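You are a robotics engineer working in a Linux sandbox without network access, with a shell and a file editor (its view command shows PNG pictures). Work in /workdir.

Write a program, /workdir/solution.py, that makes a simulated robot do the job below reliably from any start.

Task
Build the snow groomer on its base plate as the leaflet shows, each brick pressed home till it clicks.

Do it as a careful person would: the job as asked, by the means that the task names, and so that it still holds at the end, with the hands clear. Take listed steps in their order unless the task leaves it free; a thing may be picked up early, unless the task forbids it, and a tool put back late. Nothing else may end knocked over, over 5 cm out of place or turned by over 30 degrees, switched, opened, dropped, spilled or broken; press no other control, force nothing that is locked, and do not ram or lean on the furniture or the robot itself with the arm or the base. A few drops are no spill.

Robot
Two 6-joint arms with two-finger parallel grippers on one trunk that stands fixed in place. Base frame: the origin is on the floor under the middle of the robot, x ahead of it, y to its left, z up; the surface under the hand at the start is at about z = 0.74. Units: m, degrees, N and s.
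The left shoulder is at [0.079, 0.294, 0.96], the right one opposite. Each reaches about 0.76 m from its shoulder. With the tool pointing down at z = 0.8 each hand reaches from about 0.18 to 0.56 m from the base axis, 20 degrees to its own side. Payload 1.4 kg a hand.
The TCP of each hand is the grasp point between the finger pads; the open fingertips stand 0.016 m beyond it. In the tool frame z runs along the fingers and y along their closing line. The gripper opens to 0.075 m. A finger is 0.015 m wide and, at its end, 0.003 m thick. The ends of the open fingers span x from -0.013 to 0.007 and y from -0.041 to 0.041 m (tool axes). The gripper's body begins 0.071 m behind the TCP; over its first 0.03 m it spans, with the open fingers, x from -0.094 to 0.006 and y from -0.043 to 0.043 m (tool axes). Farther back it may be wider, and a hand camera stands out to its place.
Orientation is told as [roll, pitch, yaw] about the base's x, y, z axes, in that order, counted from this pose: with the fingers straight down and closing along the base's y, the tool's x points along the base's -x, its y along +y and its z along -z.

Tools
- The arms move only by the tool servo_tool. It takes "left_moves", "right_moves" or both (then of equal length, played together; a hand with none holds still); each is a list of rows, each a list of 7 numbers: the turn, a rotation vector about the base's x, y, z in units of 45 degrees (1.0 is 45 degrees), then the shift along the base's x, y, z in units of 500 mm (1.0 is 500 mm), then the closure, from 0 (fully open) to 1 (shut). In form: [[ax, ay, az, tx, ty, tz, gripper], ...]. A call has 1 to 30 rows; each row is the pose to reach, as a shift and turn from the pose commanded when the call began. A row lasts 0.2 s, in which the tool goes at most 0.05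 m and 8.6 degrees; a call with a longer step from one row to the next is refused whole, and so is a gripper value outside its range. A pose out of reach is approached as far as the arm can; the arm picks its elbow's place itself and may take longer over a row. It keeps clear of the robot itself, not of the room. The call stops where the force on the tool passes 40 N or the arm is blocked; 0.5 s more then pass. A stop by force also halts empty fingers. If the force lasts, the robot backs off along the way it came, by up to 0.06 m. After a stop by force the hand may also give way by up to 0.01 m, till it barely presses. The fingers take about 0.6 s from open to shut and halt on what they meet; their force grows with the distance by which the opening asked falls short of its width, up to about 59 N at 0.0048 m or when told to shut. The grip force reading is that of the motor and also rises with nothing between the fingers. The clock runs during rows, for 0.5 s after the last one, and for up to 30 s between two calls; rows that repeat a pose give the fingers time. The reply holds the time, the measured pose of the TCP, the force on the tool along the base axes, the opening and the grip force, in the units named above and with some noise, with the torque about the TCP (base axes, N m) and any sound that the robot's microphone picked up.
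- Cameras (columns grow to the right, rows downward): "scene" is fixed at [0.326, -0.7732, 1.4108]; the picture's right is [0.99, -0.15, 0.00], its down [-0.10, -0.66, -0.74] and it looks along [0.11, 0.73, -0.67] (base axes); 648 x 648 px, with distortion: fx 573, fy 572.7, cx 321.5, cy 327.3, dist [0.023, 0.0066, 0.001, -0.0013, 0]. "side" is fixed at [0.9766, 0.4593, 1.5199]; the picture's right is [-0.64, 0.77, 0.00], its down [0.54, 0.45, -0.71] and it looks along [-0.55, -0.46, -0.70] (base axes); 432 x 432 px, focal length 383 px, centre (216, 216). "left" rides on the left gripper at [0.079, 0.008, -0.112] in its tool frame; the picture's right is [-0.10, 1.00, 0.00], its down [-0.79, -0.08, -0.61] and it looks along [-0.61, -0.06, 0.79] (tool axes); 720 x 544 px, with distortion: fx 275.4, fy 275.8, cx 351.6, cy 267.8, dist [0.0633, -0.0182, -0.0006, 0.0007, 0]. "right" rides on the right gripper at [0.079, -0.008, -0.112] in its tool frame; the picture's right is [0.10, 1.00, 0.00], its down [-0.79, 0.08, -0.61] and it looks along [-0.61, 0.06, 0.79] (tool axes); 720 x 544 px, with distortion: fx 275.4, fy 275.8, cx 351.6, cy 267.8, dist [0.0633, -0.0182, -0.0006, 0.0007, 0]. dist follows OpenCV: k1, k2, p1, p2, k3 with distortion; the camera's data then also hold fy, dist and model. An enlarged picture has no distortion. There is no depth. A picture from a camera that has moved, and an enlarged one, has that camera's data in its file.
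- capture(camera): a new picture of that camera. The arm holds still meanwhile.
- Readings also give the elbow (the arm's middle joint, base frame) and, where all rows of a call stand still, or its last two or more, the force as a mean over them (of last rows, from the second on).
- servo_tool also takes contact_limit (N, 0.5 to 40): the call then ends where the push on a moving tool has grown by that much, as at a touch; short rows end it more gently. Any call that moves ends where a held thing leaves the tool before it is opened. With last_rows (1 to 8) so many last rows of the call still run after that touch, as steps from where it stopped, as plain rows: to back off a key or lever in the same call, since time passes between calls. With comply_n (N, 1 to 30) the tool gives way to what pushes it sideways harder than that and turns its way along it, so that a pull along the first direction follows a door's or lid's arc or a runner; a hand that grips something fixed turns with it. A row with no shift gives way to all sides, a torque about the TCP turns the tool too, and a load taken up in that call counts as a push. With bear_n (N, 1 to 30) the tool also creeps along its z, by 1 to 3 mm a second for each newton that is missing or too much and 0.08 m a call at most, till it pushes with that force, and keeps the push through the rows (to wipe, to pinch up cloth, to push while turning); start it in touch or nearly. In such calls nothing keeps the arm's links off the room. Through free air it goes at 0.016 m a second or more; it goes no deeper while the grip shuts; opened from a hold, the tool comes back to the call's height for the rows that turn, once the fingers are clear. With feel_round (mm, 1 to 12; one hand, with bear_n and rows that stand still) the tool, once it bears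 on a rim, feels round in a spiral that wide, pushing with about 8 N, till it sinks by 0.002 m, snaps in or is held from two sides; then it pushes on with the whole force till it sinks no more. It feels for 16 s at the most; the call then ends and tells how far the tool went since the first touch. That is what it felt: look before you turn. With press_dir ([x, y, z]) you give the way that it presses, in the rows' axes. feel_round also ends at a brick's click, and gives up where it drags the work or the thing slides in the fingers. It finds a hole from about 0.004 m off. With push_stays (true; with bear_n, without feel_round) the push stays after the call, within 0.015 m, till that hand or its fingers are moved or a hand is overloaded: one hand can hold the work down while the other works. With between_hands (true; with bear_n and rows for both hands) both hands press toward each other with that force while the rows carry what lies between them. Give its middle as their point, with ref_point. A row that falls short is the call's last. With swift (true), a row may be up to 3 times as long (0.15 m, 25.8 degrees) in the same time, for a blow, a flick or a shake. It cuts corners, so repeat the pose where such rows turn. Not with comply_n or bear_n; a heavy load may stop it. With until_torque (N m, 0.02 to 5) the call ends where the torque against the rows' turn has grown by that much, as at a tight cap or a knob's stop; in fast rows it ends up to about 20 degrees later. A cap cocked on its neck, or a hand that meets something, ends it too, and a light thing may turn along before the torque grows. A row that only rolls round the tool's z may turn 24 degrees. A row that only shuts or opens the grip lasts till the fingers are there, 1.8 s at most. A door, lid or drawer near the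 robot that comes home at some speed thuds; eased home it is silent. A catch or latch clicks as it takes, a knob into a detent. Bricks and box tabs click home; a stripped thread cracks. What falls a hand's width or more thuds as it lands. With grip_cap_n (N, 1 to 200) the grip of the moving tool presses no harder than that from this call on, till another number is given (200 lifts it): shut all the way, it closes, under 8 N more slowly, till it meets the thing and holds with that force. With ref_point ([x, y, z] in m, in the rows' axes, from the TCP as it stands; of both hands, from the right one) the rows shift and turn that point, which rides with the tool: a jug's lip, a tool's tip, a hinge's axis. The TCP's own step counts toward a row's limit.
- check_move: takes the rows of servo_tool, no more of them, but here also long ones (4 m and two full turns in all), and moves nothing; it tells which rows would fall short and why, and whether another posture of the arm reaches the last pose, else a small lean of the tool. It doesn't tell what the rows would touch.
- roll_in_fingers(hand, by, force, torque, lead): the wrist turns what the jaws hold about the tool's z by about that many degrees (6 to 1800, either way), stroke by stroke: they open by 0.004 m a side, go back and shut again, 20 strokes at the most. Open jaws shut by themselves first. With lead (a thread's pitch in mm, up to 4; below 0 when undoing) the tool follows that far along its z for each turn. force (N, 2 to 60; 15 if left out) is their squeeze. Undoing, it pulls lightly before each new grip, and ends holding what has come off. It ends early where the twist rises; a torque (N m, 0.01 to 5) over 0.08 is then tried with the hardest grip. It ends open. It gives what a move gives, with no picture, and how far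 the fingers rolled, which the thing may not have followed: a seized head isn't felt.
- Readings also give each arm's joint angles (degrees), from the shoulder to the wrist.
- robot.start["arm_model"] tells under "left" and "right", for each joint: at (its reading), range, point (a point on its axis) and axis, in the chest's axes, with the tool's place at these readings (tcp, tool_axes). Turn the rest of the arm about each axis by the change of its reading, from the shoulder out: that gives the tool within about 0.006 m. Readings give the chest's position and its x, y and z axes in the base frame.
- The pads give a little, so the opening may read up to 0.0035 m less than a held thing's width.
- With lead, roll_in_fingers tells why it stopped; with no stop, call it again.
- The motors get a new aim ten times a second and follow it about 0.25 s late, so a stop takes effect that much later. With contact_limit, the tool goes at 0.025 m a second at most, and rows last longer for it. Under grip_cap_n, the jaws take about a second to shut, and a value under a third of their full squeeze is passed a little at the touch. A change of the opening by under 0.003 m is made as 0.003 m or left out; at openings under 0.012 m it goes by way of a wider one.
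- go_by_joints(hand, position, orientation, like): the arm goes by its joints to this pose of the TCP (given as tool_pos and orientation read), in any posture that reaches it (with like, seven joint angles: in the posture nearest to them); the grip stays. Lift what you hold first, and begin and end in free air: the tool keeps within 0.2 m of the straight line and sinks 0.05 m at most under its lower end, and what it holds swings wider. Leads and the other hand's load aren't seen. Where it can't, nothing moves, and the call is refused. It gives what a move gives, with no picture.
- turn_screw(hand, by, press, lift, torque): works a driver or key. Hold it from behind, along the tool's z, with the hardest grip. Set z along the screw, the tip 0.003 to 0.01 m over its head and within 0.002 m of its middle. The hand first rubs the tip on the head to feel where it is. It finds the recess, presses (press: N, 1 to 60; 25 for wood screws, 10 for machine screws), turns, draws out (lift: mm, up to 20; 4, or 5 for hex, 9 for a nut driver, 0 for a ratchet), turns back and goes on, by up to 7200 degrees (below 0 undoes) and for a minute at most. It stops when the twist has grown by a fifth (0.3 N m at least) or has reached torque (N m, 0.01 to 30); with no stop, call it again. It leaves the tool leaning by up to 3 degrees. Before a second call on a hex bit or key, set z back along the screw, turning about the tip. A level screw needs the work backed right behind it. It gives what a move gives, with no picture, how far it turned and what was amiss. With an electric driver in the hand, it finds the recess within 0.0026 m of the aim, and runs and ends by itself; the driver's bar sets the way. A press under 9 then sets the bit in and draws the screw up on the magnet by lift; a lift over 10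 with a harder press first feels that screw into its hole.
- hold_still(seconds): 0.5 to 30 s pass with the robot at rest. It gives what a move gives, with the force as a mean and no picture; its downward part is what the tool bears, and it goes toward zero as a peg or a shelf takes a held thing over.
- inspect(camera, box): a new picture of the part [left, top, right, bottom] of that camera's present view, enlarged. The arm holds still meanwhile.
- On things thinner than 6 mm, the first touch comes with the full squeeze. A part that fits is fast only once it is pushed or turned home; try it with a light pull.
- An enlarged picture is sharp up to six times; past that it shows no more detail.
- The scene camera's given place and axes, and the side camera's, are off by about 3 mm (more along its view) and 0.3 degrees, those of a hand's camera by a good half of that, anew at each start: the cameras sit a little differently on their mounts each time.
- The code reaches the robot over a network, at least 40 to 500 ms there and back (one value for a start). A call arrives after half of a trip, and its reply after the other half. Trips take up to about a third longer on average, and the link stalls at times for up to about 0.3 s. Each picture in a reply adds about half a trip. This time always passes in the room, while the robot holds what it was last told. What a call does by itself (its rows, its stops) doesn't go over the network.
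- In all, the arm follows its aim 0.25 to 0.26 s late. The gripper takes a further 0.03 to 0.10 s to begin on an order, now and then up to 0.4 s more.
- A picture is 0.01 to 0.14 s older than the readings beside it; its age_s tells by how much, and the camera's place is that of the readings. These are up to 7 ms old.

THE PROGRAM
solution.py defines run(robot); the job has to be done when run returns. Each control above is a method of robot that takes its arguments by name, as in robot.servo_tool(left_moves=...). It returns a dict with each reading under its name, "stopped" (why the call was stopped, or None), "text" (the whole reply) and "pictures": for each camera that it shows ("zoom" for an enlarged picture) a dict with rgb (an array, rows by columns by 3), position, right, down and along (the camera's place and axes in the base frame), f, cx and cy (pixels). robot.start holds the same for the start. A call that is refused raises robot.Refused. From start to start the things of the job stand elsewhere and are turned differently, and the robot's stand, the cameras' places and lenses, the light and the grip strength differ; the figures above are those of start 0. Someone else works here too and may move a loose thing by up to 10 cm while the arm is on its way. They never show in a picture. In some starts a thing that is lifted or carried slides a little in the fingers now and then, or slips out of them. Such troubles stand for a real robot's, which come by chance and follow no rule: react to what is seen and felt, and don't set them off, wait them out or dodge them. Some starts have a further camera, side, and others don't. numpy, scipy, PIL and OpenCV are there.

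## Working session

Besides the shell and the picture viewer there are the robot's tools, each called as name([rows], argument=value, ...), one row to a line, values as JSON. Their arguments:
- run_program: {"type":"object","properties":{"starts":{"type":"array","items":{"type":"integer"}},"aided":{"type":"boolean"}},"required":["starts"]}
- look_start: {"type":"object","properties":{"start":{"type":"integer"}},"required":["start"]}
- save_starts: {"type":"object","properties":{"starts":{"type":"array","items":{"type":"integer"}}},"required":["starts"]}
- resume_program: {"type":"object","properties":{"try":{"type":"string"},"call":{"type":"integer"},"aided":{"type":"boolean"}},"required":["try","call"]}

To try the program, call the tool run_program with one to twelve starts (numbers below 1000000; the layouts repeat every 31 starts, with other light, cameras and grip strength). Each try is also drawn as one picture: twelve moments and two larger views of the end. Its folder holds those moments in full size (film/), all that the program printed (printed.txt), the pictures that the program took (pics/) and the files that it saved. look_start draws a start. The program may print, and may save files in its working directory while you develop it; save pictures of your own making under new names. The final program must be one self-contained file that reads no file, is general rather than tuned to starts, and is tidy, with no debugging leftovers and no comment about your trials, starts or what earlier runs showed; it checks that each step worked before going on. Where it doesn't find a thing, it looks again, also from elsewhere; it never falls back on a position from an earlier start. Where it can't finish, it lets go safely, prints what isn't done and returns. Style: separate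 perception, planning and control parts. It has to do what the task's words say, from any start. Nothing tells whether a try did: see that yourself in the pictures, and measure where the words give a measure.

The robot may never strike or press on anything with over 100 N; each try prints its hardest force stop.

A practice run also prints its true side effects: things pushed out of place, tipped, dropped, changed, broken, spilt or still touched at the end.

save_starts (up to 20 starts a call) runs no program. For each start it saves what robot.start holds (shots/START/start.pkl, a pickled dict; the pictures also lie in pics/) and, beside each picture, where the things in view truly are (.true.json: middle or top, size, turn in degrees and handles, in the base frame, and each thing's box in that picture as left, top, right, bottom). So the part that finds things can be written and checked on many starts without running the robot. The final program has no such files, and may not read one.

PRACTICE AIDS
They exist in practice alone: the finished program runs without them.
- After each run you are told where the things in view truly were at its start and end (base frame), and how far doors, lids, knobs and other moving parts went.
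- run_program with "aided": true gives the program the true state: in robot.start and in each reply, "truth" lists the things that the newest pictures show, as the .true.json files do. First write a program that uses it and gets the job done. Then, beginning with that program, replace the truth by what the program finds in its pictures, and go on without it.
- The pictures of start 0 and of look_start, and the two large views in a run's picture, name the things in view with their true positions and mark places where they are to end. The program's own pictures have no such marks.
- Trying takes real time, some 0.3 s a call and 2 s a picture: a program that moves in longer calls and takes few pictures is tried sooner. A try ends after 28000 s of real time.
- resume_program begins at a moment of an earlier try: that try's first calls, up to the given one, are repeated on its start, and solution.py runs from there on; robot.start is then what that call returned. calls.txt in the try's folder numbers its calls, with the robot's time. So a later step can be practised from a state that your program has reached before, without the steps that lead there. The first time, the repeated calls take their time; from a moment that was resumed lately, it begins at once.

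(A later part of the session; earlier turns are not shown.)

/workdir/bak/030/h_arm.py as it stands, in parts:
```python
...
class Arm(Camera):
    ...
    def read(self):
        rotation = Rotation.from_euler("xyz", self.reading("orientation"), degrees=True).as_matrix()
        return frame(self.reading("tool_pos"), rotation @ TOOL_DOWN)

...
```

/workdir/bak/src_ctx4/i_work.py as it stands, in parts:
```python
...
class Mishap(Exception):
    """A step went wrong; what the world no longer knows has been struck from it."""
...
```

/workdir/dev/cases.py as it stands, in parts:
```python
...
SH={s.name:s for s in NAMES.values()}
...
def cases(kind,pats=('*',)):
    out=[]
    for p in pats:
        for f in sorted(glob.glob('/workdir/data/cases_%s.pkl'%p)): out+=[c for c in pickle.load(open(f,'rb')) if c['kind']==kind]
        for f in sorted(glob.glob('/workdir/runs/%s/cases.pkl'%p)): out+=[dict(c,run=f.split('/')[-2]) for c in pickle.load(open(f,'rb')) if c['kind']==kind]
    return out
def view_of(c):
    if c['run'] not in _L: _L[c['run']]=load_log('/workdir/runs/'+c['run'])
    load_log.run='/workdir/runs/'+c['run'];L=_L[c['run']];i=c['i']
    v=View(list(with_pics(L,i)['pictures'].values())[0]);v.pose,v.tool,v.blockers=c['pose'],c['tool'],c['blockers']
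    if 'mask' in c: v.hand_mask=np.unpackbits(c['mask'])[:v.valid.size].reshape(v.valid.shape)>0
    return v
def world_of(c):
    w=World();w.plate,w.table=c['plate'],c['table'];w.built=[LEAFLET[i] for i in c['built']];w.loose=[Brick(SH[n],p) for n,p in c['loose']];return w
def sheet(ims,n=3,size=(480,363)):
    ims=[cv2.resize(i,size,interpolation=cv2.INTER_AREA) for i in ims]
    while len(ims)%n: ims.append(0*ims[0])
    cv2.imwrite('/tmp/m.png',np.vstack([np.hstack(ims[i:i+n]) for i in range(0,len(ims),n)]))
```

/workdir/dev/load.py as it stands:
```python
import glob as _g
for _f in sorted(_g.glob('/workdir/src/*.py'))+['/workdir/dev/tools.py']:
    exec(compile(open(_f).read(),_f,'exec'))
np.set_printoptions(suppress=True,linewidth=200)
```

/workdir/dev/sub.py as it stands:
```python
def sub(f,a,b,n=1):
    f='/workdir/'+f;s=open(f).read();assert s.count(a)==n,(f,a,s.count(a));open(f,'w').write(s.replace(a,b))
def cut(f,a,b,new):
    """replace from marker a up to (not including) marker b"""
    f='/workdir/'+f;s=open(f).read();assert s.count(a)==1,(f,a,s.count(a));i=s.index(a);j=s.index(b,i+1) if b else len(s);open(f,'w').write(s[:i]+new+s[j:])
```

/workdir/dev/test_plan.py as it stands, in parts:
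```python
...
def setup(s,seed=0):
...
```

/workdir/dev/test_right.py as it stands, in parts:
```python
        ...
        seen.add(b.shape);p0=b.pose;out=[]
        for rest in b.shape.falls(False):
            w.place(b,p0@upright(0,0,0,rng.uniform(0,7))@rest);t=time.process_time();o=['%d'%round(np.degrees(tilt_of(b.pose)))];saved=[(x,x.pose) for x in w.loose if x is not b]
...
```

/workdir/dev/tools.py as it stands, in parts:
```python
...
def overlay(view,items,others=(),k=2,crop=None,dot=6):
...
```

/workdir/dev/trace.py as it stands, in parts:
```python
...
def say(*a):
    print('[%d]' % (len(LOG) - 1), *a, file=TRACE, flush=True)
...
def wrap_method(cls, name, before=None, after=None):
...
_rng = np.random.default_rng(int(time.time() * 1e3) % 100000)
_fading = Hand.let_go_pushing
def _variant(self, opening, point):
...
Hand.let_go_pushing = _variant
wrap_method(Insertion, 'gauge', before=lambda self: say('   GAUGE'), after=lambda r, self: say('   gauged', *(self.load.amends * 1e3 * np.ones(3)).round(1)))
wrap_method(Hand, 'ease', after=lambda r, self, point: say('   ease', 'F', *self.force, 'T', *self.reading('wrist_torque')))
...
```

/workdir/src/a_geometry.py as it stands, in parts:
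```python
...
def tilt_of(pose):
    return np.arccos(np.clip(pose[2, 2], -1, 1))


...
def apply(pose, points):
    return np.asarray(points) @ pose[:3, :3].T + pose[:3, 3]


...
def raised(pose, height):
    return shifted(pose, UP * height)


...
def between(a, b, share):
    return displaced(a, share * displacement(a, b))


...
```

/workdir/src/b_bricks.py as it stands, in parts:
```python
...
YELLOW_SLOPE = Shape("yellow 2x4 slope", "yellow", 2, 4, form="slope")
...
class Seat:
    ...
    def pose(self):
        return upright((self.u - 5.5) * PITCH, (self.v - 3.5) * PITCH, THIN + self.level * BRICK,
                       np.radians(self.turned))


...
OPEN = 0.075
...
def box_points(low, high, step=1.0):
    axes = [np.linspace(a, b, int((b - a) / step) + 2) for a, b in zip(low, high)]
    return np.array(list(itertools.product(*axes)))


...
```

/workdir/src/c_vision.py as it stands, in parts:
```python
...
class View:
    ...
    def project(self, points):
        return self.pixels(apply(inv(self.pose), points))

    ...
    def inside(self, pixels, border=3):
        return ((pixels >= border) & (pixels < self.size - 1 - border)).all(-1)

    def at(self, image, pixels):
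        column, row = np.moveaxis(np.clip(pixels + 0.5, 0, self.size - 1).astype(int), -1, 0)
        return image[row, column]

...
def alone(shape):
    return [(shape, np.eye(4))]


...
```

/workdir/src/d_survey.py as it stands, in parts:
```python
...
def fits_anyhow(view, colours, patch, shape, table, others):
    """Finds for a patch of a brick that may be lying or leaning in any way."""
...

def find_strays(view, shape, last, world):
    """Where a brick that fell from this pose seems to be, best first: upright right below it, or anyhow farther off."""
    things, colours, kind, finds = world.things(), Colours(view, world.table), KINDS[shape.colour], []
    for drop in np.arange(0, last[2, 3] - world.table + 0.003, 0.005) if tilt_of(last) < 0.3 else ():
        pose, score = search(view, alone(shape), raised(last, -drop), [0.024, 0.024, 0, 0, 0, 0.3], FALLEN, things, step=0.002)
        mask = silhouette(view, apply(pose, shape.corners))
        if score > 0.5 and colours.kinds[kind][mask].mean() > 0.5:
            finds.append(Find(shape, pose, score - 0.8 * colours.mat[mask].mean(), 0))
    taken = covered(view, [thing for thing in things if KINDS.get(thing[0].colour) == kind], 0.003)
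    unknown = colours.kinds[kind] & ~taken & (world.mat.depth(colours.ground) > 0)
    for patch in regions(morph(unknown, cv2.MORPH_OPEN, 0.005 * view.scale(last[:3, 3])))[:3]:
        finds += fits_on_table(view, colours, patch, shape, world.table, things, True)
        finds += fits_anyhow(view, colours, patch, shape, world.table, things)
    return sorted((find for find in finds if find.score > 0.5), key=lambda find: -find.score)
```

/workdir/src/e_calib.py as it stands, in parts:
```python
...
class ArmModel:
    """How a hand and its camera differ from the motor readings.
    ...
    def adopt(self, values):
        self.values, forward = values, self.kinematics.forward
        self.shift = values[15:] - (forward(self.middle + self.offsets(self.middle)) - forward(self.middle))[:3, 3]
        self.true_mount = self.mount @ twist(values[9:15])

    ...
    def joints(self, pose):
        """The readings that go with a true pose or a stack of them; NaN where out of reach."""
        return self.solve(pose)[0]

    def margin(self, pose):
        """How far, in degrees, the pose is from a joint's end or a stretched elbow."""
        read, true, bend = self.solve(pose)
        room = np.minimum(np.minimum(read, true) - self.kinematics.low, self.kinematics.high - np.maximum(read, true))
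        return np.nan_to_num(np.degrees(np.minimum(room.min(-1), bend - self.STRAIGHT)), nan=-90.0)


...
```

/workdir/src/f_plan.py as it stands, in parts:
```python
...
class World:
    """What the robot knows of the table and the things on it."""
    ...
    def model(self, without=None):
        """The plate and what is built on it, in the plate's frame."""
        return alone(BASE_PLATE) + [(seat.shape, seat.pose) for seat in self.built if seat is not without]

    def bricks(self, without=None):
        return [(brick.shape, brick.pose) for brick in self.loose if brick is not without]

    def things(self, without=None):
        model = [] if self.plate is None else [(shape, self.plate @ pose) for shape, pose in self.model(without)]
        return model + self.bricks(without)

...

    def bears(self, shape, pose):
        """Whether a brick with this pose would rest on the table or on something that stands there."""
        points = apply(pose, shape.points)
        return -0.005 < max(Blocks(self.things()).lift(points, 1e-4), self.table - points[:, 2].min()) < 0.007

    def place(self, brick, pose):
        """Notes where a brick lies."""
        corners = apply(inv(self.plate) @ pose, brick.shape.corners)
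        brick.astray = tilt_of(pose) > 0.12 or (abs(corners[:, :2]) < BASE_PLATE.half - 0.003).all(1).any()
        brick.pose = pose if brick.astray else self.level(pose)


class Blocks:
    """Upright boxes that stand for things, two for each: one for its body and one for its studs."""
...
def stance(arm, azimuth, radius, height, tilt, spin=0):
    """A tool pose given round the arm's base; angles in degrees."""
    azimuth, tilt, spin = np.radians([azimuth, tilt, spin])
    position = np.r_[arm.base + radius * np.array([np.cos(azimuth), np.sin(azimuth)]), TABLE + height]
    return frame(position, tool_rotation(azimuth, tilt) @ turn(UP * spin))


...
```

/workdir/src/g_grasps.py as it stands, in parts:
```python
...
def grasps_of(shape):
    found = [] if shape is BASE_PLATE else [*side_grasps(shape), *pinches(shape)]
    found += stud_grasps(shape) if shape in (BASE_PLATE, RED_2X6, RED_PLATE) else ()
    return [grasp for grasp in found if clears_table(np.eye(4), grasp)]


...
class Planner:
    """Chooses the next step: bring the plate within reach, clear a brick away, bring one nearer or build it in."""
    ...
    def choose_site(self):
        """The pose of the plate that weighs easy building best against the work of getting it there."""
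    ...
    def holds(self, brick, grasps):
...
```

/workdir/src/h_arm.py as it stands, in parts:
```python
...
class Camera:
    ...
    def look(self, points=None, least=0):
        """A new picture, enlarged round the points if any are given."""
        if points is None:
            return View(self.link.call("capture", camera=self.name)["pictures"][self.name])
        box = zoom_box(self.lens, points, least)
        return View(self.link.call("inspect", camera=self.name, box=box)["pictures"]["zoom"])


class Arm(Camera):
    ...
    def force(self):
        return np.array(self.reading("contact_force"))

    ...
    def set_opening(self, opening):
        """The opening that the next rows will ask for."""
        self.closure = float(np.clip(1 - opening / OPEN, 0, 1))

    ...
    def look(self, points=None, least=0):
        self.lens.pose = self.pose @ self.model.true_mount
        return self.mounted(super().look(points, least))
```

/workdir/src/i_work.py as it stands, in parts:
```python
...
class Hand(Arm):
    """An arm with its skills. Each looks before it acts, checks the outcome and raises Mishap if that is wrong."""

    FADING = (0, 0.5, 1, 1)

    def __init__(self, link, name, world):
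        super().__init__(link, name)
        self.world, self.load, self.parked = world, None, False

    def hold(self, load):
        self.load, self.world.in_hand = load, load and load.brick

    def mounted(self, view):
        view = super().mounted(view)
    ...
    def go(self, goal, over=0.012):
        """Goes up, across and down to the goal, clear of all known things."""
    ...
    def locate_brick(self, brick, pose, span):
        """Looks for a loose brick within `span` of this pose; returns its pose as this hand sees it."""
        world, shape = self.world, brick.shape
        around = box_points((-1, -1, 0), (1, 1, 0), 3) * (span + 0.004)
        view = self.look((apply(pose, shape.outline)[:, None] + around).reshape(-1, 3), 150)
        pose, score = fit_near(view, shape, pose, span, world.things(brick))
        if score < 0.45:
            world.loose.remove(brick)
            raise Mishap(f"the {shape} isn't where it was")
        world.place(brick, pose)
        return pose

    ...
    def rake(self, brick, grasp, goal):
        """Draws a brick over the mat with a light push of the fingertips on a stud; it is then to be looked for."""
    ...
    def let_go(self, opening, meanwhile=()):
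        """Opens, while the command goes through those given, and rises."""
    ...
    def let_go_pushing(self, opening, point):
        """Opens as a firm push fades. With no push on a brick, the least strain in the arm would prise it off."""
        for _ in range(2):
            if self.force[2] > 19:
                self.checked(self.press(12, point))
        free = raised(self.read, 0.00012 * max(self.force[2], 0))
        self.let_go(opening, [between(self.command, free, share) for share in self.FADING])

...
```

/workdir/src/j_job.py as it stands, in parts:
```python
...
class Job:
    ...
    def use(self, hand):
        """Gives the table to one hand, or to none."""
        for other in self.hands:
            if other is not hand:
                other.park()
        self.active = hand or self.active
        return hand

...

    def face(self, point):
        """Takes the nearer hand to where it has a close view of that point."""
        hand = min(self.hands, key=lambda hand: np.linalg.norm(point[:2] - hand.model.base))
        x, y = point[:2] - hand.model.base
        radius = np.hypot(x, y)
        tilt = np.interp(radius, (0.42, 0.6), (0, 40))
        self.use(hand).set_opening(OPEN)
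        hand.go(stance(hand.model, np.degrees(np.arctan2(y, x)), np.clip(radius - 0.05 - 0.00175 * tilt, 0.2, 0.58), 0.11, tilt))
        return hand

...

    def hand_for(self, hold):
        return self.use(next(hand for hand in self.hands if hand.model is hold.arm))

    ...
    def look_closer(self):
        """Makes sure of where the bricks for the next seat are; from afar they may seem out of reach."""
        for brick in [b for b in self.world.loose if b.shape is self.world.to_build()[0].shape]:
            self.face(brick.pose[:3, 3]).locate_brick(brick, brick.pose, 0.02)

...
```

```bash
cd /workdir; cat > /tmp/s2.py <<'E'
exec(open('/workdir/dev/load.py').read());exec(open('/workdir/dev/cases.py').read())
import time,sys
cs=cases('stray',sys.argv[1:]);ims=[]
for c in cs:
    try: v=view_of(c)
    except Exception as e: print(c['run'],'nopic',e);continue
    w=world_of(c);w.mat.inset[:]=1;sh=SH[c['shape']];t=time.process_time()
    f=find_strays(v,sh,c['at'],w)
    def lift(p):
        pts=apply(p,sh.points);return round(1e3*Blocks(w.things()).lift(pts,1e-4)),round(1e3*(w.table-pts[:,2].min()))
    print(c['run'],c['i'],sh,[('%.2f'%x.score,round(np.degrees(tilt_of(x.pose))),lift(x.pose)) for x in f[:4]])
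E
python3 /tmp/s2.py '035_*' '033_start149' '034_*' 2>&1 | cut -c1-250
```

```text
035_start1 170 black 2x2 slope [('0.78', 0, (-1000, 2)), ('0.77', 2, (-1000, 3)), ('0.77', 2, (-1000, 3)), ('0.77', 2, (-1000, 3))]
035_start1 206 black 2x2 slope [('0.74', 139, (9, 2)), ('0.58', 125, (13, 1))]
035_start1 207 black 2x2 slope [('0.74', 139, (9, 2)), ('0.63', 91, (-1000, -54)), ('0.59', 108, (29, 7))]
035_start1 229 black 2x2 slope [('0.70', 139, (-1000, 3)), ('0.70', 139, (-1000, 3)), ('0.70', 140, (-1000, 3)), ('0.51', 139, (-1000, 9))]
035_start1 246 black 2x2 slope [('0.70', 140, (-1000, 3)), ('0.70', 139, (-1000, 3)), ('0.70', 139, (-1000, 3)), ('0.58', 139, (-1000, 13))]
035_start1 261 black 2x2 slope []
035_start1 262 black 2x2 slope []
035_start1 284 black 2x2 slope [('0.68', 0, (-1000, 1)), ('0.67', 1, (-1000, 1)), ('0.67', 1, (-1000, 1))]
035_start1 372 black 2x4 brick [('0.79', 0, (-1000, 2)), ('0.78', 0, (-1000, 2)), ('0.78', 0, (-1000, 2)), ('0.78', 0, (-1000, 2))]
035_start13 406 yellow 1x2 brick [('0.82', 0, (-1000, 0)), ('0.82', 0, (-1000, 0)), ('0.69', 118, (-1000, -4)), ('0.66', 5, (-1000, -3))]
035_start13 449 red 2x6 brick [('0.88', 0, (-1000, 0)), ('0.88', 0, (-1000, 0)), ('0.87', 0, (-1000, 0)), ('0.87', 0, (-1000, 0))]
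035_start13 465 red 2x6 brick [('0.82', 0, (0, -29)), ('0.82', 0, (0, -30)), ('0.82', 1, (1, -29)), ('0.81', 0, (0, -30))]
035_start13 581 red 2x6 brick [('0.81', 0, (0, -49)), ('0.80', 0, (0, -49)), ('0.80', 0, (0, -49)), ('0.80', 0, (0, -49))]
035_start16 118 grey 2x4 brick [('0.90', 180, (21, 1)), ('0.90', 180, (21, 1)), ('0.90', 180, (21, 1)), ('0.90', 180, (21, 1))]
035_start16 145 grey 2x4 brick [('0.61', 90, (-1000, 1)), ('0.61', 90, (-1000, 1)), ('0.60', 90, (-1000, 1))]
035_start16 162 grey 2x4 brick [('0.84', 78, (-1000, 5)), ('0.79', 1, (-1000, 1)), ('0.79', 1, (-1000, 1)), ('0.79', 0, (-1000, 1))]
035_start16 229 black 2x2 slope [('0.79', 140, (-1000, 2)), ('0.78', 140, (-1000, 2)), ('0.78', 139, (-1000, 2)), ('0.78', 139, (-1000, 2))]
035_start16 246 black 2x2 slope [('0.70', 139, (-1000, 1))]
035_start16 264 black 2x2 slope [('0.76', 0, (-1000, 1)), ('0.76', 0, (-1000, 1)), ('0.76', 0, (-1000, 1)), ('0.76', 0, (-1000, 1))]
035_start16 446 yellow 1x2 brick [('0.73', 61, (1, -25)), ('0.72', 61, (-1, -26)), ('0.72', 61, (0, -25)), ('0.72', 61, (-1, -26))]
035_start16 464 yellow 1x2 brick [('0.87', 0, (-1000, 1)), ('0.86', 1, (-1000, 2)), ('0.86', 1, (-1000, 2)), ('0.86', 1, (-1000, 2))]
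035_start19 195 black 2x2 slope [('0.74', 21, (1, 0))]
035_start19 196 black 2x2 slope [('0.72', 21, (1, 0)), ('0.61', 100, (-1000, -61)), ('0.60', 100, (-1000, -63))]
035_start26 116 yellow 2x4 slope [('0.84', 1, (-1000, -2)), ('0.84', 1, (-1000, -1)), ('0.84', 1, (-1000, -2)), ('0.84', 1, (-1000, -1))]
035_start26 133 yellow 2x4 slope [('0.87', 1, (-1000, -1)), ('0.87', 1, (-1000, -1)), ('0.87', 1, (-1000, -1)), ('0.87', 1, (-1000, -2))]
035_start26 182 black 2x2 slope [('0.81', 1, (-1000, 1)), ('0.81', 1, (-1000, 0)), ('0.81', 1, (-1000, 0)), ('0.81', 1, (-1000, 1))]
035_start26 199 black 2x2 slope [('0.77', 90, (2, -9)), ('0.77', 90, (2, -9)), ('0.64', 90, (6, -5)), ('0.63', 90, (5, -5))]
035_start26 219 black 2x2 slope [('0.77', 0, (-1000, 0)), ('0.77', 1, (-1000, 0)), ('0.76', 1, (-1000, 0)), ('0.63', 4, (-1000, -4))]
035_start3 243 black 2x4 brick [('0.80', 14, (1, -9)), ('0.80', 14, (1, -9)), ('0.65', 54, (-1, -12)), ('0.65', 54, (-24, -35))]
035_start3 442 red 2x6 brick [('0.83', 30, (9, 1)), ('0.82', 30, (9, 1)), ('0.56', 150, (14, 1))]
035_start5 374 yellow 1x2 brick [('0.74', 0, (-1000, -1)), ('0.74', 0, (-1000, -1)), ('0.73', 0, (-1000, -1)), ('0.51', 102, (-1000, -20))]
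035_start5 436 yellow 1x2 brick [('0.51', 90, (29, 0))]
033_start149 292 yellow 1x2 brick [('0.60', 90, (-1000, -1)), ('0.59', 90, (-1000, -1)), ('0.59', 90, (-1000, -1)), ('0.59', 90, (-1000, -1))]
034_start1 67 white 2x4 brick [('0.96', 179, (-1000, 1)), ('0.96', 180, (-1000, 1)), ('0.96', 180, (-1000, 1)), ('0.96', 180, (-1000, 1))]
034_start1 84 white 2x4 brick [('0.73', 125, (-1000, -6)), ('0.72', 63, (-1000, 3)), ('0.70', 63, (-1000, 5)), ('0.69', 55, (-1000, -2))]
034_start1 85 white 2x4 brick [('0.94', 180, (-1000, 0)), ('0.94', 180, (-1000, 1)), ('0.94', 180, (-1000, 0)), ('0.94', 180, (-1000, 1))]
034_start1 102 white 2x4 brick [('0.64', 89, (-1000, 0)), ('0.64', 89, (-1000, 0)), ('0.64', 89, (-1000, 0)), ('0.62', 89, (-1000, 0))]
034_start1 120 white 2x4 brick [('0.85', 76, (-1000, -4)), ('0.83', 1, (-1000, 1)), ('0.83', 1, (-1000, 1)), ('0.83', 0, (-1000, 1))]
034_start1 134 red 2x6 brick [('0.51', 109, (-1000, -4)), ('0.50', 107, (-1000, 0))]
034_start1 135 red 2x6 brick [('0.77', 0, (-1000, 1)), ('0.64', 117, (-1000, 4)), ('0.59', 73, (-1000, -4)), ('0.57', 108, (-1000, 0))]
034_start1 149 black 2x4 brick [('0.85', 180, (-1000, 2)), ('0.85', 180, (-1000, 2)), ('0.80', 180, (-1000, 1)), ('0.62', 102, (-1000, -6))]
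034_start1 166 black 2x4 brick [('0.62', 90, (-1000, 2)), ('0.62', 90, (-1000, 2)), ('0.54', 89, (-1000, 3))]
034_start1 184 black 2x4 brick [('0.93', 78, (-1000, -8)), ('0.89', 104, (-1000, 3)), ('0.85', 0, (-1000, 2)), ('0.85', 0, (-1000, 2))]
034_start10 63 red 2x6 brick [('0.85', 1, (-1000, 1)), ('0.85', 1, (-1000, 1)), ('0.55', 179, (-1000, 4)), ('0.55', 179, (-1000, 4))]
034_start10 78 black 2x2 slope [('0.65', 140, (-1000, 1)), ('0.65', 140, (-1000, 1)), ('0.53', 48, (-1000, 10)), ('0.51', 49, (-1000, -1))]
034_start10 96 black 2x2 slope [('0.84', 140, (-1000, 2)), ('0.83', 140, (-1000, 2)), ('0.83', 140, (-1000, 2)), ('0.83', 140, (-1000, 2))]
034_start10 114 black 2x2 slope [('0.78', 0, (-1000, 0)), ('0.78', 0, (-1000, 0)), ('0.78', 0, (-1000, 0)), ('0.78', 0, (-1000, 0))]
034_start10 128 red 2x4 plate [('0.84', 1, (-1000, 1)), ('0.84', 1, (-1000, 1)), ('0.84', 1, (-1000, 1)), ('0.83', 1, (-1000, 1))]
034_start10 142 yellow 2x4 slope [('0.81', 0, (-1000, 0)), ('0.80', 0, (-1000, 0)), ('0.79', 1, (-1000, -1))]
034_start10 155 white 2x4 brick [('0.91', 180, (-1000, 1)), ('0.91', 180, (-1000, 2)), ('0.91', 180, (-1000, 1)), ('0.91', 180, (-1000, 1))]
034_start10 173 white 2x4 brick [('0.76', 107, (-1000, 4)), ('0.64', 103, (-1000, 5)), ('0.60', 180, (-1000, 0)), ('0.60', 180, (-1000, 0))]
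034_start10 193 white 2x4 brick [('0.79', 0, (-1000, -1)), ('0.79', 0, (-1000, -1)), ('0.79', 0, (-1000, -1)), ('0.79', 0, (-1000, -1))]
034_start3 65 red 2x4 plate [('0.92', 179, (-1000, 0)), ('0.92', 179, (-1000, 0)), ('0.92', 179, (-1000, 1)), ('0.92', 179, (-1000, 0))]
034_start3 84 red 2x4 plate [('0.93', 180, (-1000, 1)), ('0.93', 180, (-1000, 1)), ('0.93', 180, (-1000, 1)), ('0.93', 180, (-1000, 1))]
034_start3 103 red 2x4 plate [('0.93', 179, (-1000, 0)), ('0.93', 179, (-1000, 0)), ('0.93', 180, (-1000, 1)), ('0.93', 179, (-1000, 1))]
034_start3 121 red 2x4 plate [('0.93', 179, (-1000, 0)), ('0.93', 180, (-1000, 0)), ('0.93', 179, (-1000, 0)), ('0.93', 180, (-1000, 0))]
034_start3 140 red 2x4 plate [('0.93', 179, (-1000, 0)), ('0.93', 179, (-1000, 0)), ('0.92', 179, (-1000, 1)), ('0.92', 180, (-1000, 1))]
034_start3 159 red 2x4 plate [('0.93', 179, (-1000, 0)), ('0.93', 179, (-1000, 0)), ('0.93', 179, (-1000, 1)), ('0.93', 180, (-1000, 1))]
034_start3 177 red 2x4 plate [('0.93', 179, (-1000, 0)), ('0.93', 179, (-1000, 1)), ('0.93', 179, (-1000, 1)), ('0.93', 179, (-1000, 1))]
034_start4 67 black 2x4 brick [('0.74', 1, (-1000, -1))]
034_start4 82 red 2x4 slope [('0.82', 1, (-1000, -2)), ('0.82', 1, (-1000, -2)), ('0.82', 1, (-1000, -2)), ('0.82', 1, (-1000, -2))]
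034_start4 97 white 2x4 brick []
034_start4 98 white 2x4 brick [('0.89', 180, (-1000, 1)), ('0.89', 180, (-1000, 1)), ('0.89', 180, (-1000, 1)), ('0.89', 180, (-1000, 1))]
034_start4 115 white 2x4 brick [('0.71', 125, (-1000, 7)), ('0.65', 63, (-1000, -5)), ('0.62', 125, (-1000, -24)), ('0.62', 55, (-1000, -21))]
034_start4 116 white 2x4 brick [('0.90', 180, (-1000, -1)), ('0.90', 180, (-1000, -1)), ('0.68', 63, (-1000, -5)), ('0.57', 116, (-1000, -6))]
034_start4 132 white 2x4 brick [('0.94', 180, (-1000, 0)), ('0.94', 180, (-1000, 0)), ('0.94', 180, (-1000, 0)), ('0.94', 180, (-1000, 0))]
034_start4 150 white 2x4 brick [('0.93', 180, (-1000, -1)), ('0.93', 180, (-1000, -1)), ('0.93', 180, (-1000, -1)), ('0.93', 180, (-1000, -1))]
034_start4 168 white 2x4 brick [('0.93', 180, (14, -1)), ('0.93', 180, (14, -1)), ('0.93', 180, (14, -1)), ('0.86', 78, (-1000, -4))]
034_start4 169 white 2x4 brick [('0.88', 180, (14, -1)), ('0.88', 180, (14, -1)), ('0.88', 180, (14, -1)), ('0.88', 180, (14, -1))]
034_start4 191 white 2x4 brick [('0.93', 180, (-1000, -1)), ('0.93', 180, (-1000, -1)), ('0.87', 78, (-1000, 0)), ('0.87', 78, (-1000, -1))]
034_start4 208 white 2x4 brick [('0.93', 180, (-1000, 0)), ('0.93', 180, (-1000, 0)), ('0.86', 78, (-1000, -1)), ('0.84', 104, (-1000, -2))]
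034_start5 66 white 2x4 brick [('0.83', 0, (-1000, 2)), ('0.83', 0, (-1000, 2)), ('0.75', 63, (-1000, -34)), ('0.67', 63, (-1000, -22))]
034_start5 81 yellow 2x4 slope [('0.90', 140, (-1000, 0)), ('0.56', 67, (-1000, -11)), ('0.56', 67, (-1000, -19))]
034_start5 98 yellow 2x4 slope [('0.91', 139, (-1000, 0)), ('0.91', 139, (-1000, 0)), ('0.91', 139, (-1000, 0)), ('0.91', 139, (-1000, 0))]
034_start5 115 yellow 2x4 slope [('0.73', 1, (-1000, -1)), ('0.73', 0, (-1000, -1)), ('0.72', 1, (-1000, -2)), ('0.64', 89, (-1000, -21))]
034_start5 130 red 2x4 slope [('0.76', 1, (-1000, 1)), ('0.76', 1, (-1000, 1)), ('0.76', 0, (-1000, 1))]
034_start7 74 black 2x4 brick [('0.77', 0, (-1000, 1)), ('0.76', 0, (-1000, 1)), ('0.76', 0, (-1000, 1)), ('0.76', 0, (-1000, 1))]
034_start7 90 red 2x4 plate [('0.85', 1, (-1000, 0)), ('0.85', 1, (-1000, 0)), ('0.85', 1, (-1000, 0)), ('0.85', 1, (-1000, 0))]
034_start7 105 red 2x6 brick [('0.86', 1, (-1000, 1)), ('0.86', 0, (-1000, 1)), ('0.86', 1, (-1000, 1)), ('0.74', 2, (-1000, 0))]
034_start7 120 red 2x4 slope [('0.85', 1, (-1000, 1)), ('0.85', 1, (-1000, 1)), ('0.85', 1, (-1000, 1)), ('0.85', 1, (-1000, 1))]
```

```bash
cd /workdir; cat > /tmp/e.py <<'E'
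exec(open('/workdir/dev/sub.py').read())
cut('src/f_plan.py','    def bears(self, shape, pose):','    def place(self, brick, pose):','''    def bears(self, shape, pose):
        """Whether a brick with this pose would rest on the table or on a thing that stands there, and lie in neither."""
        blocks, points = Blocks(self.things()), apply(pose, shape.corners)
        sunk = self.table - apply(pose, shape.outline)[:, 2].min()
        rests = max(sunk, blocks.lift(apply(pose, shape.points), 0.002)) > -0.005
        return rests and sunk < 0.007 and blocks.lift(points.mean(0, keepdims=True), 1e-4) < 0.008

''')
sub('src/i_work.py','    FADING = (0, 0.5, 1, 1)\n\n','')
sub('src/i_work.py','''        free = raised(self.read, 0.00012 * max(self.force[2], 0))
        self.let_go(opening, [between(self.command, free, share) for share in self.FADING])''','''        self.let_go(opening, [raised(self.read, 0.00012 * max(self.force[2], 0))] * 3)''')
sub('src/i_work.py','''            world.loose.remove(brick)
            raise Mishap(f"the {shape} isn't where it was")''','''            world.loose.remove(brick)
            world.dropped += [brick] * bool(brick.astray)
            raise Mishap(f"the {shape} isn't where it was")''')
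cut('src/j_job.py','    def face(self, point):','    def hand_for(self, hold):','''    def by_nearness(self, point):
        return sorted(self.hands, key=lambda hand: np.linalg.norm(point[:2] - hand.model.base))

    def face(self, hand, point):
        """Takes a hand to where it has a close view of that point."""
        x, y = point[:2] - hand.model.base
        radius = np.hypot(x, y)
        tilt = np.interp(radius, (0.42, 0.6), (0, 40))
        self.use(hand).set_opening(OPEN)
        hand.go(stance(hand.model, np.degrees(np.arctan2(y, x)), np.clip(radius - 0.05 - 0.00175 * tilt, 0.2, 0.58), 0.11, tilt))

    def seek_dropped(self):
        """Looks for a brick that got away near where it last was, if need be from the other side as well."""
        world = self.world
        brick = world.dropped.pop()
        point = brick.pose[:3, 3]
        for hand in self.by_nearness(point):
            if np.linalg.norm(point[:2] - hand.model.base) > 0.8:
                break
            self.face(hand, point)
            for reach in (0.04, 0.1):
                view = hand.look(point + box_points((-reach, -reach, -0.04), (reach, reach, 0)), 200)
                for find in find_strays(view, brick.shape, brick.pose, world):
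                    if world.bears(brick.shape, find.pose):
                        world.place(brick, find.pose)
                        world.loose.append(brick)
                        return

''')
sub('src/j_job.py','''            self.face(brick.pose[:3, 3]).locate_brick(brick, brick.pose, 0.02)''','''            hand = self.by_nearness(brick.pose[:3, 3])[0]
            self.face(hand, brick.pose[:3, 3])
            hand.locate_brick(brick, brick.pose, 0.02)''')
cut('dev/trace.py','_fading = Hand.let_go_pushing',"wrap_method(Insertion, 'gauge'","wrap_method(Hand, 'let_go_pushing', before=lambda self, opening, point: say('   RELEASE full F', *self.force))\n")
E
python3 /tmp/e.py; dev/build.sh dev/trace.py; sed -i 's/shape.falls(False)/shape.falls/' dev/test_right.py
python3 /tmp/s.py '035_start3' '035_start5' '035_start19' '035_start16' 2>&1 | cut -c1-200
cat > /tmp/r.py <<'E'
import sys
sys.argv=sys.argv[:1]
__name__='x'
exec(open('/workdir/dev/test_plan.py').read())
for s in (24,):
    arms,w=setup(s)
    v=ArmModel.USUAL.copy();v[:9]=np.radians([-0.1,-0.2,0.2,-4.6,0.5,1.3,0.6,0.1,0.7]);arms[1].adopt(v)
    P=Planner(arms,w);P.site=P.choose_site()
    for b in w.loose:
        if b.shape is YELLOW_SLOPE:
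            print(b.pose[:3,3],[np.linalg.norm(b.pose[:2,3]-a.base) for a in arms],len(P.holds(b,grasps_of(b.shape))))
            st=P.rake(b);print(st and (st.cost,st.hold.arm.name,tilt(st.hold.grasp),st.hold.blockers,st.hold.arm.margin(b.pose@st.hold.grasp.pose),np.degrees(st.hold.arm.joints(b.pose@st.hold.grasp.pose)).round()))
E
python3 /tmp/r.py
```

```text
035_start3 243 black 2x4 brick 14.6s [('0.80', [407.0, -84.0, 758.0], 14, np.True_), ('0.80', [407.0, -84.0, 758.0], 14, np.True_), ('0.65', [392.0, -95.0, 780.0], 54, np.True_)]
035_start3 442 red 2x6 brick 13.1s [('0.83', [489.0, -186.0, 762.0], 30, np.True_), ('0.82', [489.0, -186.0, 762.0], 30, np.True_), ('0.56', [491.0, -195.0, 779.0], 150, np.True_)]
035_start5 374 yellow 1x2 brick 4.2s [('0.74', [350.0, -48.0, 741.0], 0, np.True_), ('0.74', [350.0, -48.0, 741.0], 0, np.True_), ('0.73', [350.0, -48.0, 741.0], 0, np.True_)]
035_start5 436 yellow 1x2 brick 4.2s [('0.51', [484.0, -136.0, 748.0], 90, np.True_)]
035_start19 195 black 2x2 slope 13.7s [('0.74', [448.0, -350.0, 746.0], 21, np.True_)]
035_start19 196 black 2x2 slope 12.2s [('0.72', [447.0, -350.0, 746.0], 21, np.True_), ('0.61', [358.0, -314.0, 824.0], 100, np.False_), ('0.60', [358.0, -315.0, 825.0], 100, np.False_)]
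035_start16 118 grey 2x4 brick 14.8s [('0.90', [465.0, -70.0, 763.0], 180, np.True_), ('0.90', [465.0, -70.0, 763.0], 180, np.True_), ('0.90', [465.0, -70.0, 763.0], 180, np.True_)]
035_start16 145 grey 2x4 brick 4.8s [('0.61', [395.0, -382.0, 772.0], 90, np.True_), ('0.61', [395.0, -382.0, 772.0], 90, np.True_), ('0.60', [395.0, -382.0, 772.0], 90, np.True_)]
035_start16 162 grey 2x4 brick 7.1s [('0.84', [289.0, -425.0, 770.0], 78, np.True_), ('0.79', [391.0, -390.0, 739.0], 1, np.True_), ('0.79', [391.0, -390.0, 739.0], 1, np.True_)]
035_start16 229 black 2x2 slope 10.0s [('0.79', [547.0, -401.0, 754.0], 140, np.True_), ('0.78', [547.0, -401.0, 754.0], 140, np.True_), ('0.78', [547.0, -401.0, 754.0], 139, np.True_)]
035_start16 246 black 2x2 slope 3.4s [('0.70', [394.0, -441.0, 755.0], 139, np.True_)]
035_start16 264 black 2x2 slope 7.0s [('0.76', [369.0, -453.0, 740.0], 0, np.True_), ('0.76', [369.0, -453.0, 740.0], 0, np.True_), ('0.76', [369.0, -453.0, 739.0], 0, np.True_)]
035_start16 446 yellow 1x2 brick 3.6s [('0.73', [480.0, -248.0, 773.0], 61, np.True_), ('0.72', [479.0, -248.0, 774.0], 61, np.True_), ('0.72', [479.0, -248.0, 773.0], 61, np.True_)]
035_start16 464 yellow 1x2 brick 5.1s [('0.87', [389.0, -311.0, 739.0], 0, np.True_), ('0.86', [389.0, -311.0, 739.0], 1, np.True_), ('0.86', [390.0, -311.0, 739.0], 1, np.True_)]
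[ 0.768 -0.321  0.74 ] [np.float64(0.9418315189034608), np.float64(0.7084113282549906)] 0
(np.float64(15.002225297706188), 'right', 18, [], np.float64(15.923468841216355), array([ -2.,  79.,  53., -10.,  98.,  73.]))
```

```bash
cd /workdir; cat > /tmp/s3.py <<'E'
exec(open('/workdir/dev/load.py').read());exec(open('/workdir/dev/cases.py').read())
import time,sys
want={('035_start16',162),('034_start1',120),('034_start1',184),('034_start1',84),('034_start10',173),('034_start4',115)}
cs=[c for c in cases('stray',['035_start16','034_*']) if (c['run'],c['i']) in want];ims=[]
for c in cs:
    v=view_of(c)
    w=world_of(c);w.mat.inset[:]=1;sh=SH[c['shape']];t=time.process_time()
    f=[x for x in find_strays(v,sh,c['at'],w) if w.bears(sh,x.pose)]
    print(c['run'],c['i'],sh,[('%.2f'%x.score,np.round(x.pose[:3,3]*1e3).tolist(),round(np.degrees(tilt_of(x.pose)))) for x in f[:3]])
    ims.append(overlay(v,[(alone(sh),x.pose) for x in f[:1]],w.things(),k=1) if f else v.rgb[:,:,::-1].copy())
sheet(ims,3,(540,408))
E
python3 /tmp/s3.py
```

```text
035_start16 162 grey 2x4 brick [('0.84', [289.0, -425.0, 770.0], 78), ('0.79', [391.0, -390.0, 739.0], 1), ('0.79', [391.0, -390.0, 739.0], 1)]
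034_start1 84 white 2x4 brick [('0.72', [355.0, 389.0, 767.0], 63), ('0.70', [353.0, 396.0, 767.0], 63), ('0.69', [363.0, 390.0, 769.0], 55)]
034_start1 120 white 2x4 brick [('0.85', [287.0, 420.0, 779.0], 76), ('0.83', [393.0, 372.0, 740.0], 1), ('0.83', [393.0, 372.0, 740.0], 1)]
034_start1 184 black 2x4 brick [('0.89', [312.0, 221.0, 775.0], 104), ('0.85', [394.0, 248.0, 739.0], 0), ('0.85', [394.0, 248.0, 739.0], 0)]
034_start10 173 white 2x4 brick [('0.76', [327.0, -185.0, 775.0], 107), ('0.64', [315.0, -193.0, 771.0], 103), ('0.60', [302.0, -177.0, 763.0], 180)]
034_start4 115 white 2x4 brick [('0.65', [382.0, 159.0, 776.0], 63)]
```

View /tmp/m.png

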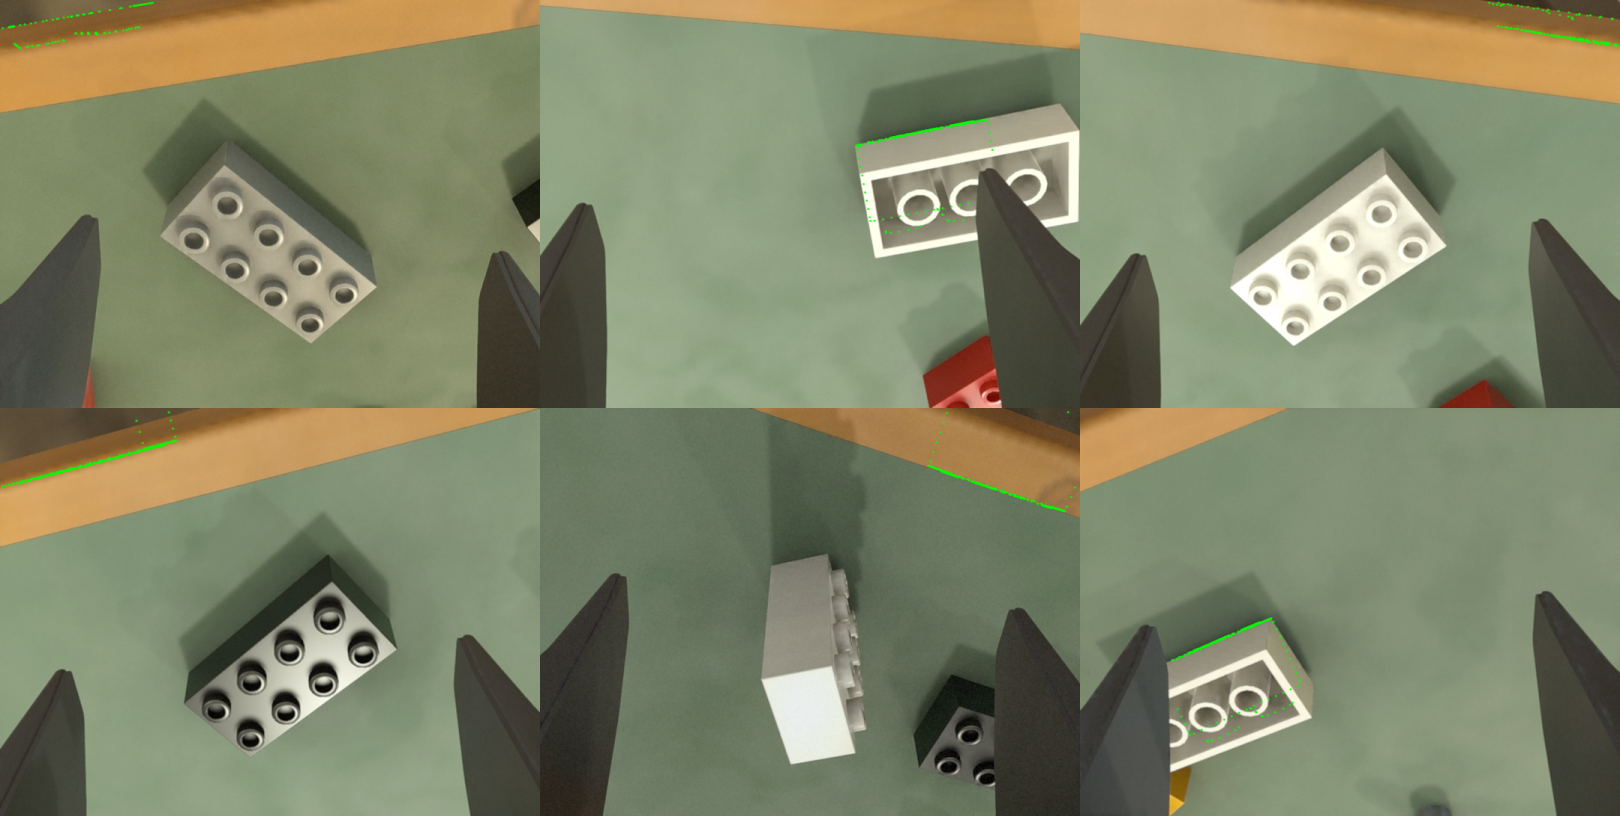

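```bash
cd /workdir; grep -n "def at\|def inside" -A6 src/c_vision.py | head -30; cat > /tmp/e.py <<'E'
exec(open('/workdir/dev/sub.py').read())
cut('src/f_plan.py','    def bears(self, shape, pose):','    def place(self, brick, pose):','''    def touches(self, shape, pose):
        """Whether a brick with this pose would touch a known thing."""
        return Blocks(self.things()).lift(apply(pose, shape.points), 0.002) > -0.005

    def bears(self, shape, pose):
        """Whether a brick with this pose would rest on the table or on a known thing, and lie within neither."""
        sunk, middle = self.table - apply(pose, shape.outline)[:, 2].min(), apply(pose, [shape.corners.mean(0)])
        return (sunk > -0.005 or self.touches(shape, pose)) and sunk < 0.007 and Blocks(self.things()).lift(middle, 1e-4) < 0.008

''')
sub('src/d_survey.py','''        finds += fits_anyhow(view, colours, patch, shape, world.table, things)
    return sorted((find for find in finds if find.score > 0.5), key=lambda find: -find.score)''','''        finds += [find for find in fits_anyhow(view, colours, patch, shape, world.table, things) if world.touches(shape, find.pose)]
    finds = [find for find in finds if find.score > 0.5 and share_in_view(view, shape, find.pose) > 0.65]
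    return sorted((find for find in finds if world.bears(shape, find.pose)), key=lambda find: -find.score)''')
sub('src/d_survey.py','''def find_strays(view, shape, last, world):''','''def share_in_view(view, shape, pose):
    pixels = view.project(apply(pose, shape.points[shape.on_body]))
    return (view.inside(pixels) & ~view.at(view.hand_mask, pixels)).mean()


def find_strays(view, shape, last, world):''')
sub('src/j_job.py','''                    if world.bears(brick.shape, find.pose):
                        world.place(brick, find.pose)
                        world.loose.append(brick)
                        return
''','''                    world.place(brick, find.pose)
                    world.loose.append(brick)
                    return
''')
E
python3 /tmp/e.py; dev/build.sh dev/trace.py; cat > /tmp/s4.py <<'E'
exec(open('/workdir/dev/load.py').read());exec(open('/workdir/dev/cases.py').read())
import time,sys
cs=cases('stray',sys.argv[1:]);ims=[]
for c in cs:
    try: v=view_of(c)
    except Exception as e: print(c['run'],'nopic',e);continue
    w=world_of(c);w.mat.inset[:]=1;sh=SH[c['shape']];t=time.process_time()
    f=find_strays(v,sh,c['at'],w)
    print(c['run'][2:],c['i'],sh.name[:12],[('%.2f'%x.score,round(np.degrees(tilt_of(x.pose)))) for x in f[:1]],end=' | ',flush=True)
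    ims.append(overlay(v,[(alone(sh),x.pose) for x in f[:1]],w.things(),k=1) if f else v.rgb[:,:,::-1].copy())
pickle.dump([cv2.resize(i,(240,181),interpolation=cv2.INTER_AREA) for i in ims],open('/tmp/ims_%s.pkl'%sys.argv[1][:3],'wb'))
E
(python3 /tmp/s4.py '035_*' '033_start149' > /tmp/a.txt 2>&1 &  python3 /tmp/s4.py '034_*' > /tmp/b.txt 2>&1; wait); cat /tmp/a.txt; echo; cat /tmp/b.txt
```

```text
49:    def inside(self, pixels, border=3):
50-        return ((pixels >= border) & (pixels < self.size - 1 - border)).all(-1)
51-
52:    def at(self, image, pixels):
53-        column, row = np.moveaxis(np.clip(pixels + 0.5, 0, self.size - 1).astype(int), -1, 0)
54-        return image[row, column]
55-
56-    def scale(self, point):
57-        """Pixels to a metre at that point."""
58-        return self.f[0] / max(apply(inv(self.pose), point)[2], 0.03)
5_start1 170 black 2x2 sl [('0.78', 0)] | 5_start1 206 black 2x2 sl [('0.58', 125)] | 5_start1 207 black 2x2 sl [] | 5_start1 229 black 2x2 sl [('0.70', 139)] | 5_start1 246 black 2x2 sl [('0.70', 139)] | 5_start1 261 black 2x2 sl [] | 5_start1 262 black 2x2 sl [] | 5_start1 284 black 2x2 sl [('0.68', 0)] | 5_start1 372 black 2x4 br [('0.79', 0)] | 5_start13 406 yellow 1x2 b [('0.82', 0)] | 5_start13 449 red 2x6 bric [('0.88', 0)] | 5_start13 465 red 2x6 bric [('0.82', 0)] | 5_start13 581 red 2x6 bric [('0.81', 0)] | 5_start16 118 grey 2x4 bri [('0.90', 180)] | 5_start16 145 grey 2x4 bri [('0.61', 90)] | 5_start16 162 grey 2x4 bri [('0.79', 1)] | 5_start16 229 black 2x2 sl [('0.78', 139)] | 5_start16 246 black 2x2 sl [('0.70', 139)] | 5_start16 264 black 2x2 sl [('0.76', 0)] | 5_start16 446 yellow 1x2 b [('0.73', 61)] | 5_start16 464 yellow 1x2 b [('0.87', 0)] | 5_start19 195 black 2x2 sl [('0.74', 21)] | 5_start19 196 black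 2x2 sl [('0.72', 21)] | 5_start26 116 yellow 2x4 s [('0.84', 1)] | 5_start26 133 yellow 2x4 s [('0.87', 1)] | 5_start26 182 black 2x2 sl [('0.81', 1)] | 5_start26 199 black 2x2 sl [('0.77', 90)] | 5_start26 219 black 2x2 sl [('0.77', 0)] | 5_start3 243 black 2x4 br [('0.80', 14)] | 5_start3 442 red 2x6 bric [('0.83', 30)] | 5_start5 374 yellow 1x2 b [('0.74', 0)] | 5_start5 436 yellow 1x2 b [('0.51', 90)] | 3_start149 292 yellow 1x2 b [('0.60', 90)] | 
4_start1 67 white 2x4 br [('0.96', 180)] | 4_start1 84 white 2x4 br [] | 4_start1 85 white 2x4 br [('0.94', 180)] | 4_start1 102 white 2x4 br [('0.64', 89)] | 4_start1 120 white 2x4 br [('0.83', 0)] | 4_start1 134 red 2x6 bric [] | 4_start1 135 red 2x6 bric [('0.77', 0)] | 4_start1 149 black 2x4 br [('0.85', 180)] | 4_start1 166 black 2x4 br [('0.62', 90)] | 4_start1 184 black 2x4 br [('0.85', 0)] | 4_start10 63 red 2x6 bric [('0.85', 1)] | 4_start10 78 black 2x2 sl [('0.65', 140)] | 4_start10 96 black 2x2 sl [('0.83', 139)] | 4_start10 114 black 2x2 sl [('0.78', 0)] | 4_start10 128 red 2x4 plat [('0.83', 0)] | 4_start10 142 yellow 2x4 s [('0.80', 0)] | 4_start10 155 white 2x4 br [('0.91', 180)] | 4_start10 173 white 2x4 br [('0.57', 90)] | 4_start10 193 white 2x4 br [('0.79', 0)] | 4_start3 65 red 2x4 plat [('0.92', 180)] | 4_start3 84 red 2x4 plat [('0.93', 180)] | 4_start3 103 red 2x4 plat [('0.93', 180)] | 4_start3 121 red 2x4 plat [('0.93', 180)] | 4_start3 140 red 2x4 plat [('0.92', 180)] | 4_start3 159 red 2x4 plat [('0.93', 180)] | 4_start3 177 red 2x4 plat [('0.92', 180)] | 4_start4 67 black 2x4 br [('0.74', 1)] | 4_start4 82 red 2x4 slop [('0.81', 1)] | 4_start4 97 white 2x4 br [] | 4_start4 98 white 2x4 br [] | 4_start4 115 white 2x4 br [] | 4_start4 116 white 2x4 br [] | 4_start4 132 white 2x4 br [('0.94', 180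)] | 4_start4 150 white 2x4 br [('0.93', 180)] | 4_start4 168 white 2x4 br [] | 4_start4 169 white 2x4 br [] | 4_start4 191 white 2x4 br [('0.93', 180)] | 4_start4 208 white 2x4 br [('0.93', 180)] | 4_start5 66 white 2x4 br [('0.83', 0)] | 4_start5 81 yellow 2x4 s [('0.90', 140)] | 4_start5 98 yellow 2x4 s [('0.91', 139)] | 4_start5 115 yellow 2x4 s [('0.73', 0)] | 4_start5 130 red 2x4 slop [('0.76', 0)] | 4_start7 74 black 2x4 br [('0.76', 0)] | 4_start7 90 red 2x4 plat [('0.85', 1)] | 4_start7 105 red 2x6 bric [('0.86', 0)] | 4_start7 120 red 2x4 slop [('0.84', 0)] | 
```

```bash
cd /workdir; cat > /tmp/s3.py <<'E'
exec(open('/workdir/dev/load.py').read());exec(open('/workdir/dev/cases.py').read())
import time,sys
want={('035_start1',206),('035_start1',207),('035_start1',262),('034_start4',98),('034_start4',116),('034_start4',169)}
cs=[c for c in cases('stray',['035_start1','034_start4']) if (c['run'],c['i']) in want];ims=[]
_b=World.bears;World.bears=lambda *a:True
_s=share_in_view;share_in_view=lambda *a:1
for c in cs:
    v=view_of(c)
    w=world_of(c);w.mat.inset[:]=1;sh=SH[c['shape']];t=time.process_time()
    f=find_strays(v,sh,c['at'],w)
    print(c['run'],c['i'],sh,[('%.2f'%x.score,round(np.degrees(tilt_of(x.pose))),_b(w,sh,x.pose),round(_s(v,sh,x.pose),2),round(1e3*Blocks(w.things()).lift(apply(x.pose,[sh.corners.mean(0)]),1e-4))) for x in f[:2]])
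    ims.append(overlay(v,[(alone(sh),x.pose) for x in f[:1]]+[(alone(s),p) for s,p in w.bricks()],w.things(),k=1) if f else v.rgb[:,:,::-1].copy())
sheet(ims,3,(540,408))
E
python3 /tmp/s3.py
```

```text
035_start1 206 black 2x2 slope [('0.74', 139, np.True_, np.float64(0.55), -1000), ('0.58', 125, np.True_, np.float64(1.0), -5)]
035_start1 207 black 2x2 slope [('0.74', 139, np.True_, np.float64(0.55), -1000), ('0.59', 108, np.False_, np.float64(1.0), -6)]
035_start1 262 black 2x2 slope []
034_start4 98 white 2x4 brick [('0.89', 180, np.True_, np.float64(0.53), -1000), ('0.89', 180, np.True_, np.float64(0.53), -1000)]
034_start4 116 white 2x4 brick [('0.90', 180, np.True_, np.float64(0.6), -1000), ('0.90', 180, np.True_, np.float64(0.6), -1000)]
034_start4 169 white 2x4 brick [('0.88', 180, np.True_, np.float64(0.64), -1000), ('0.88', 180, np.True_, np.float64(0.64), -1000)]
```

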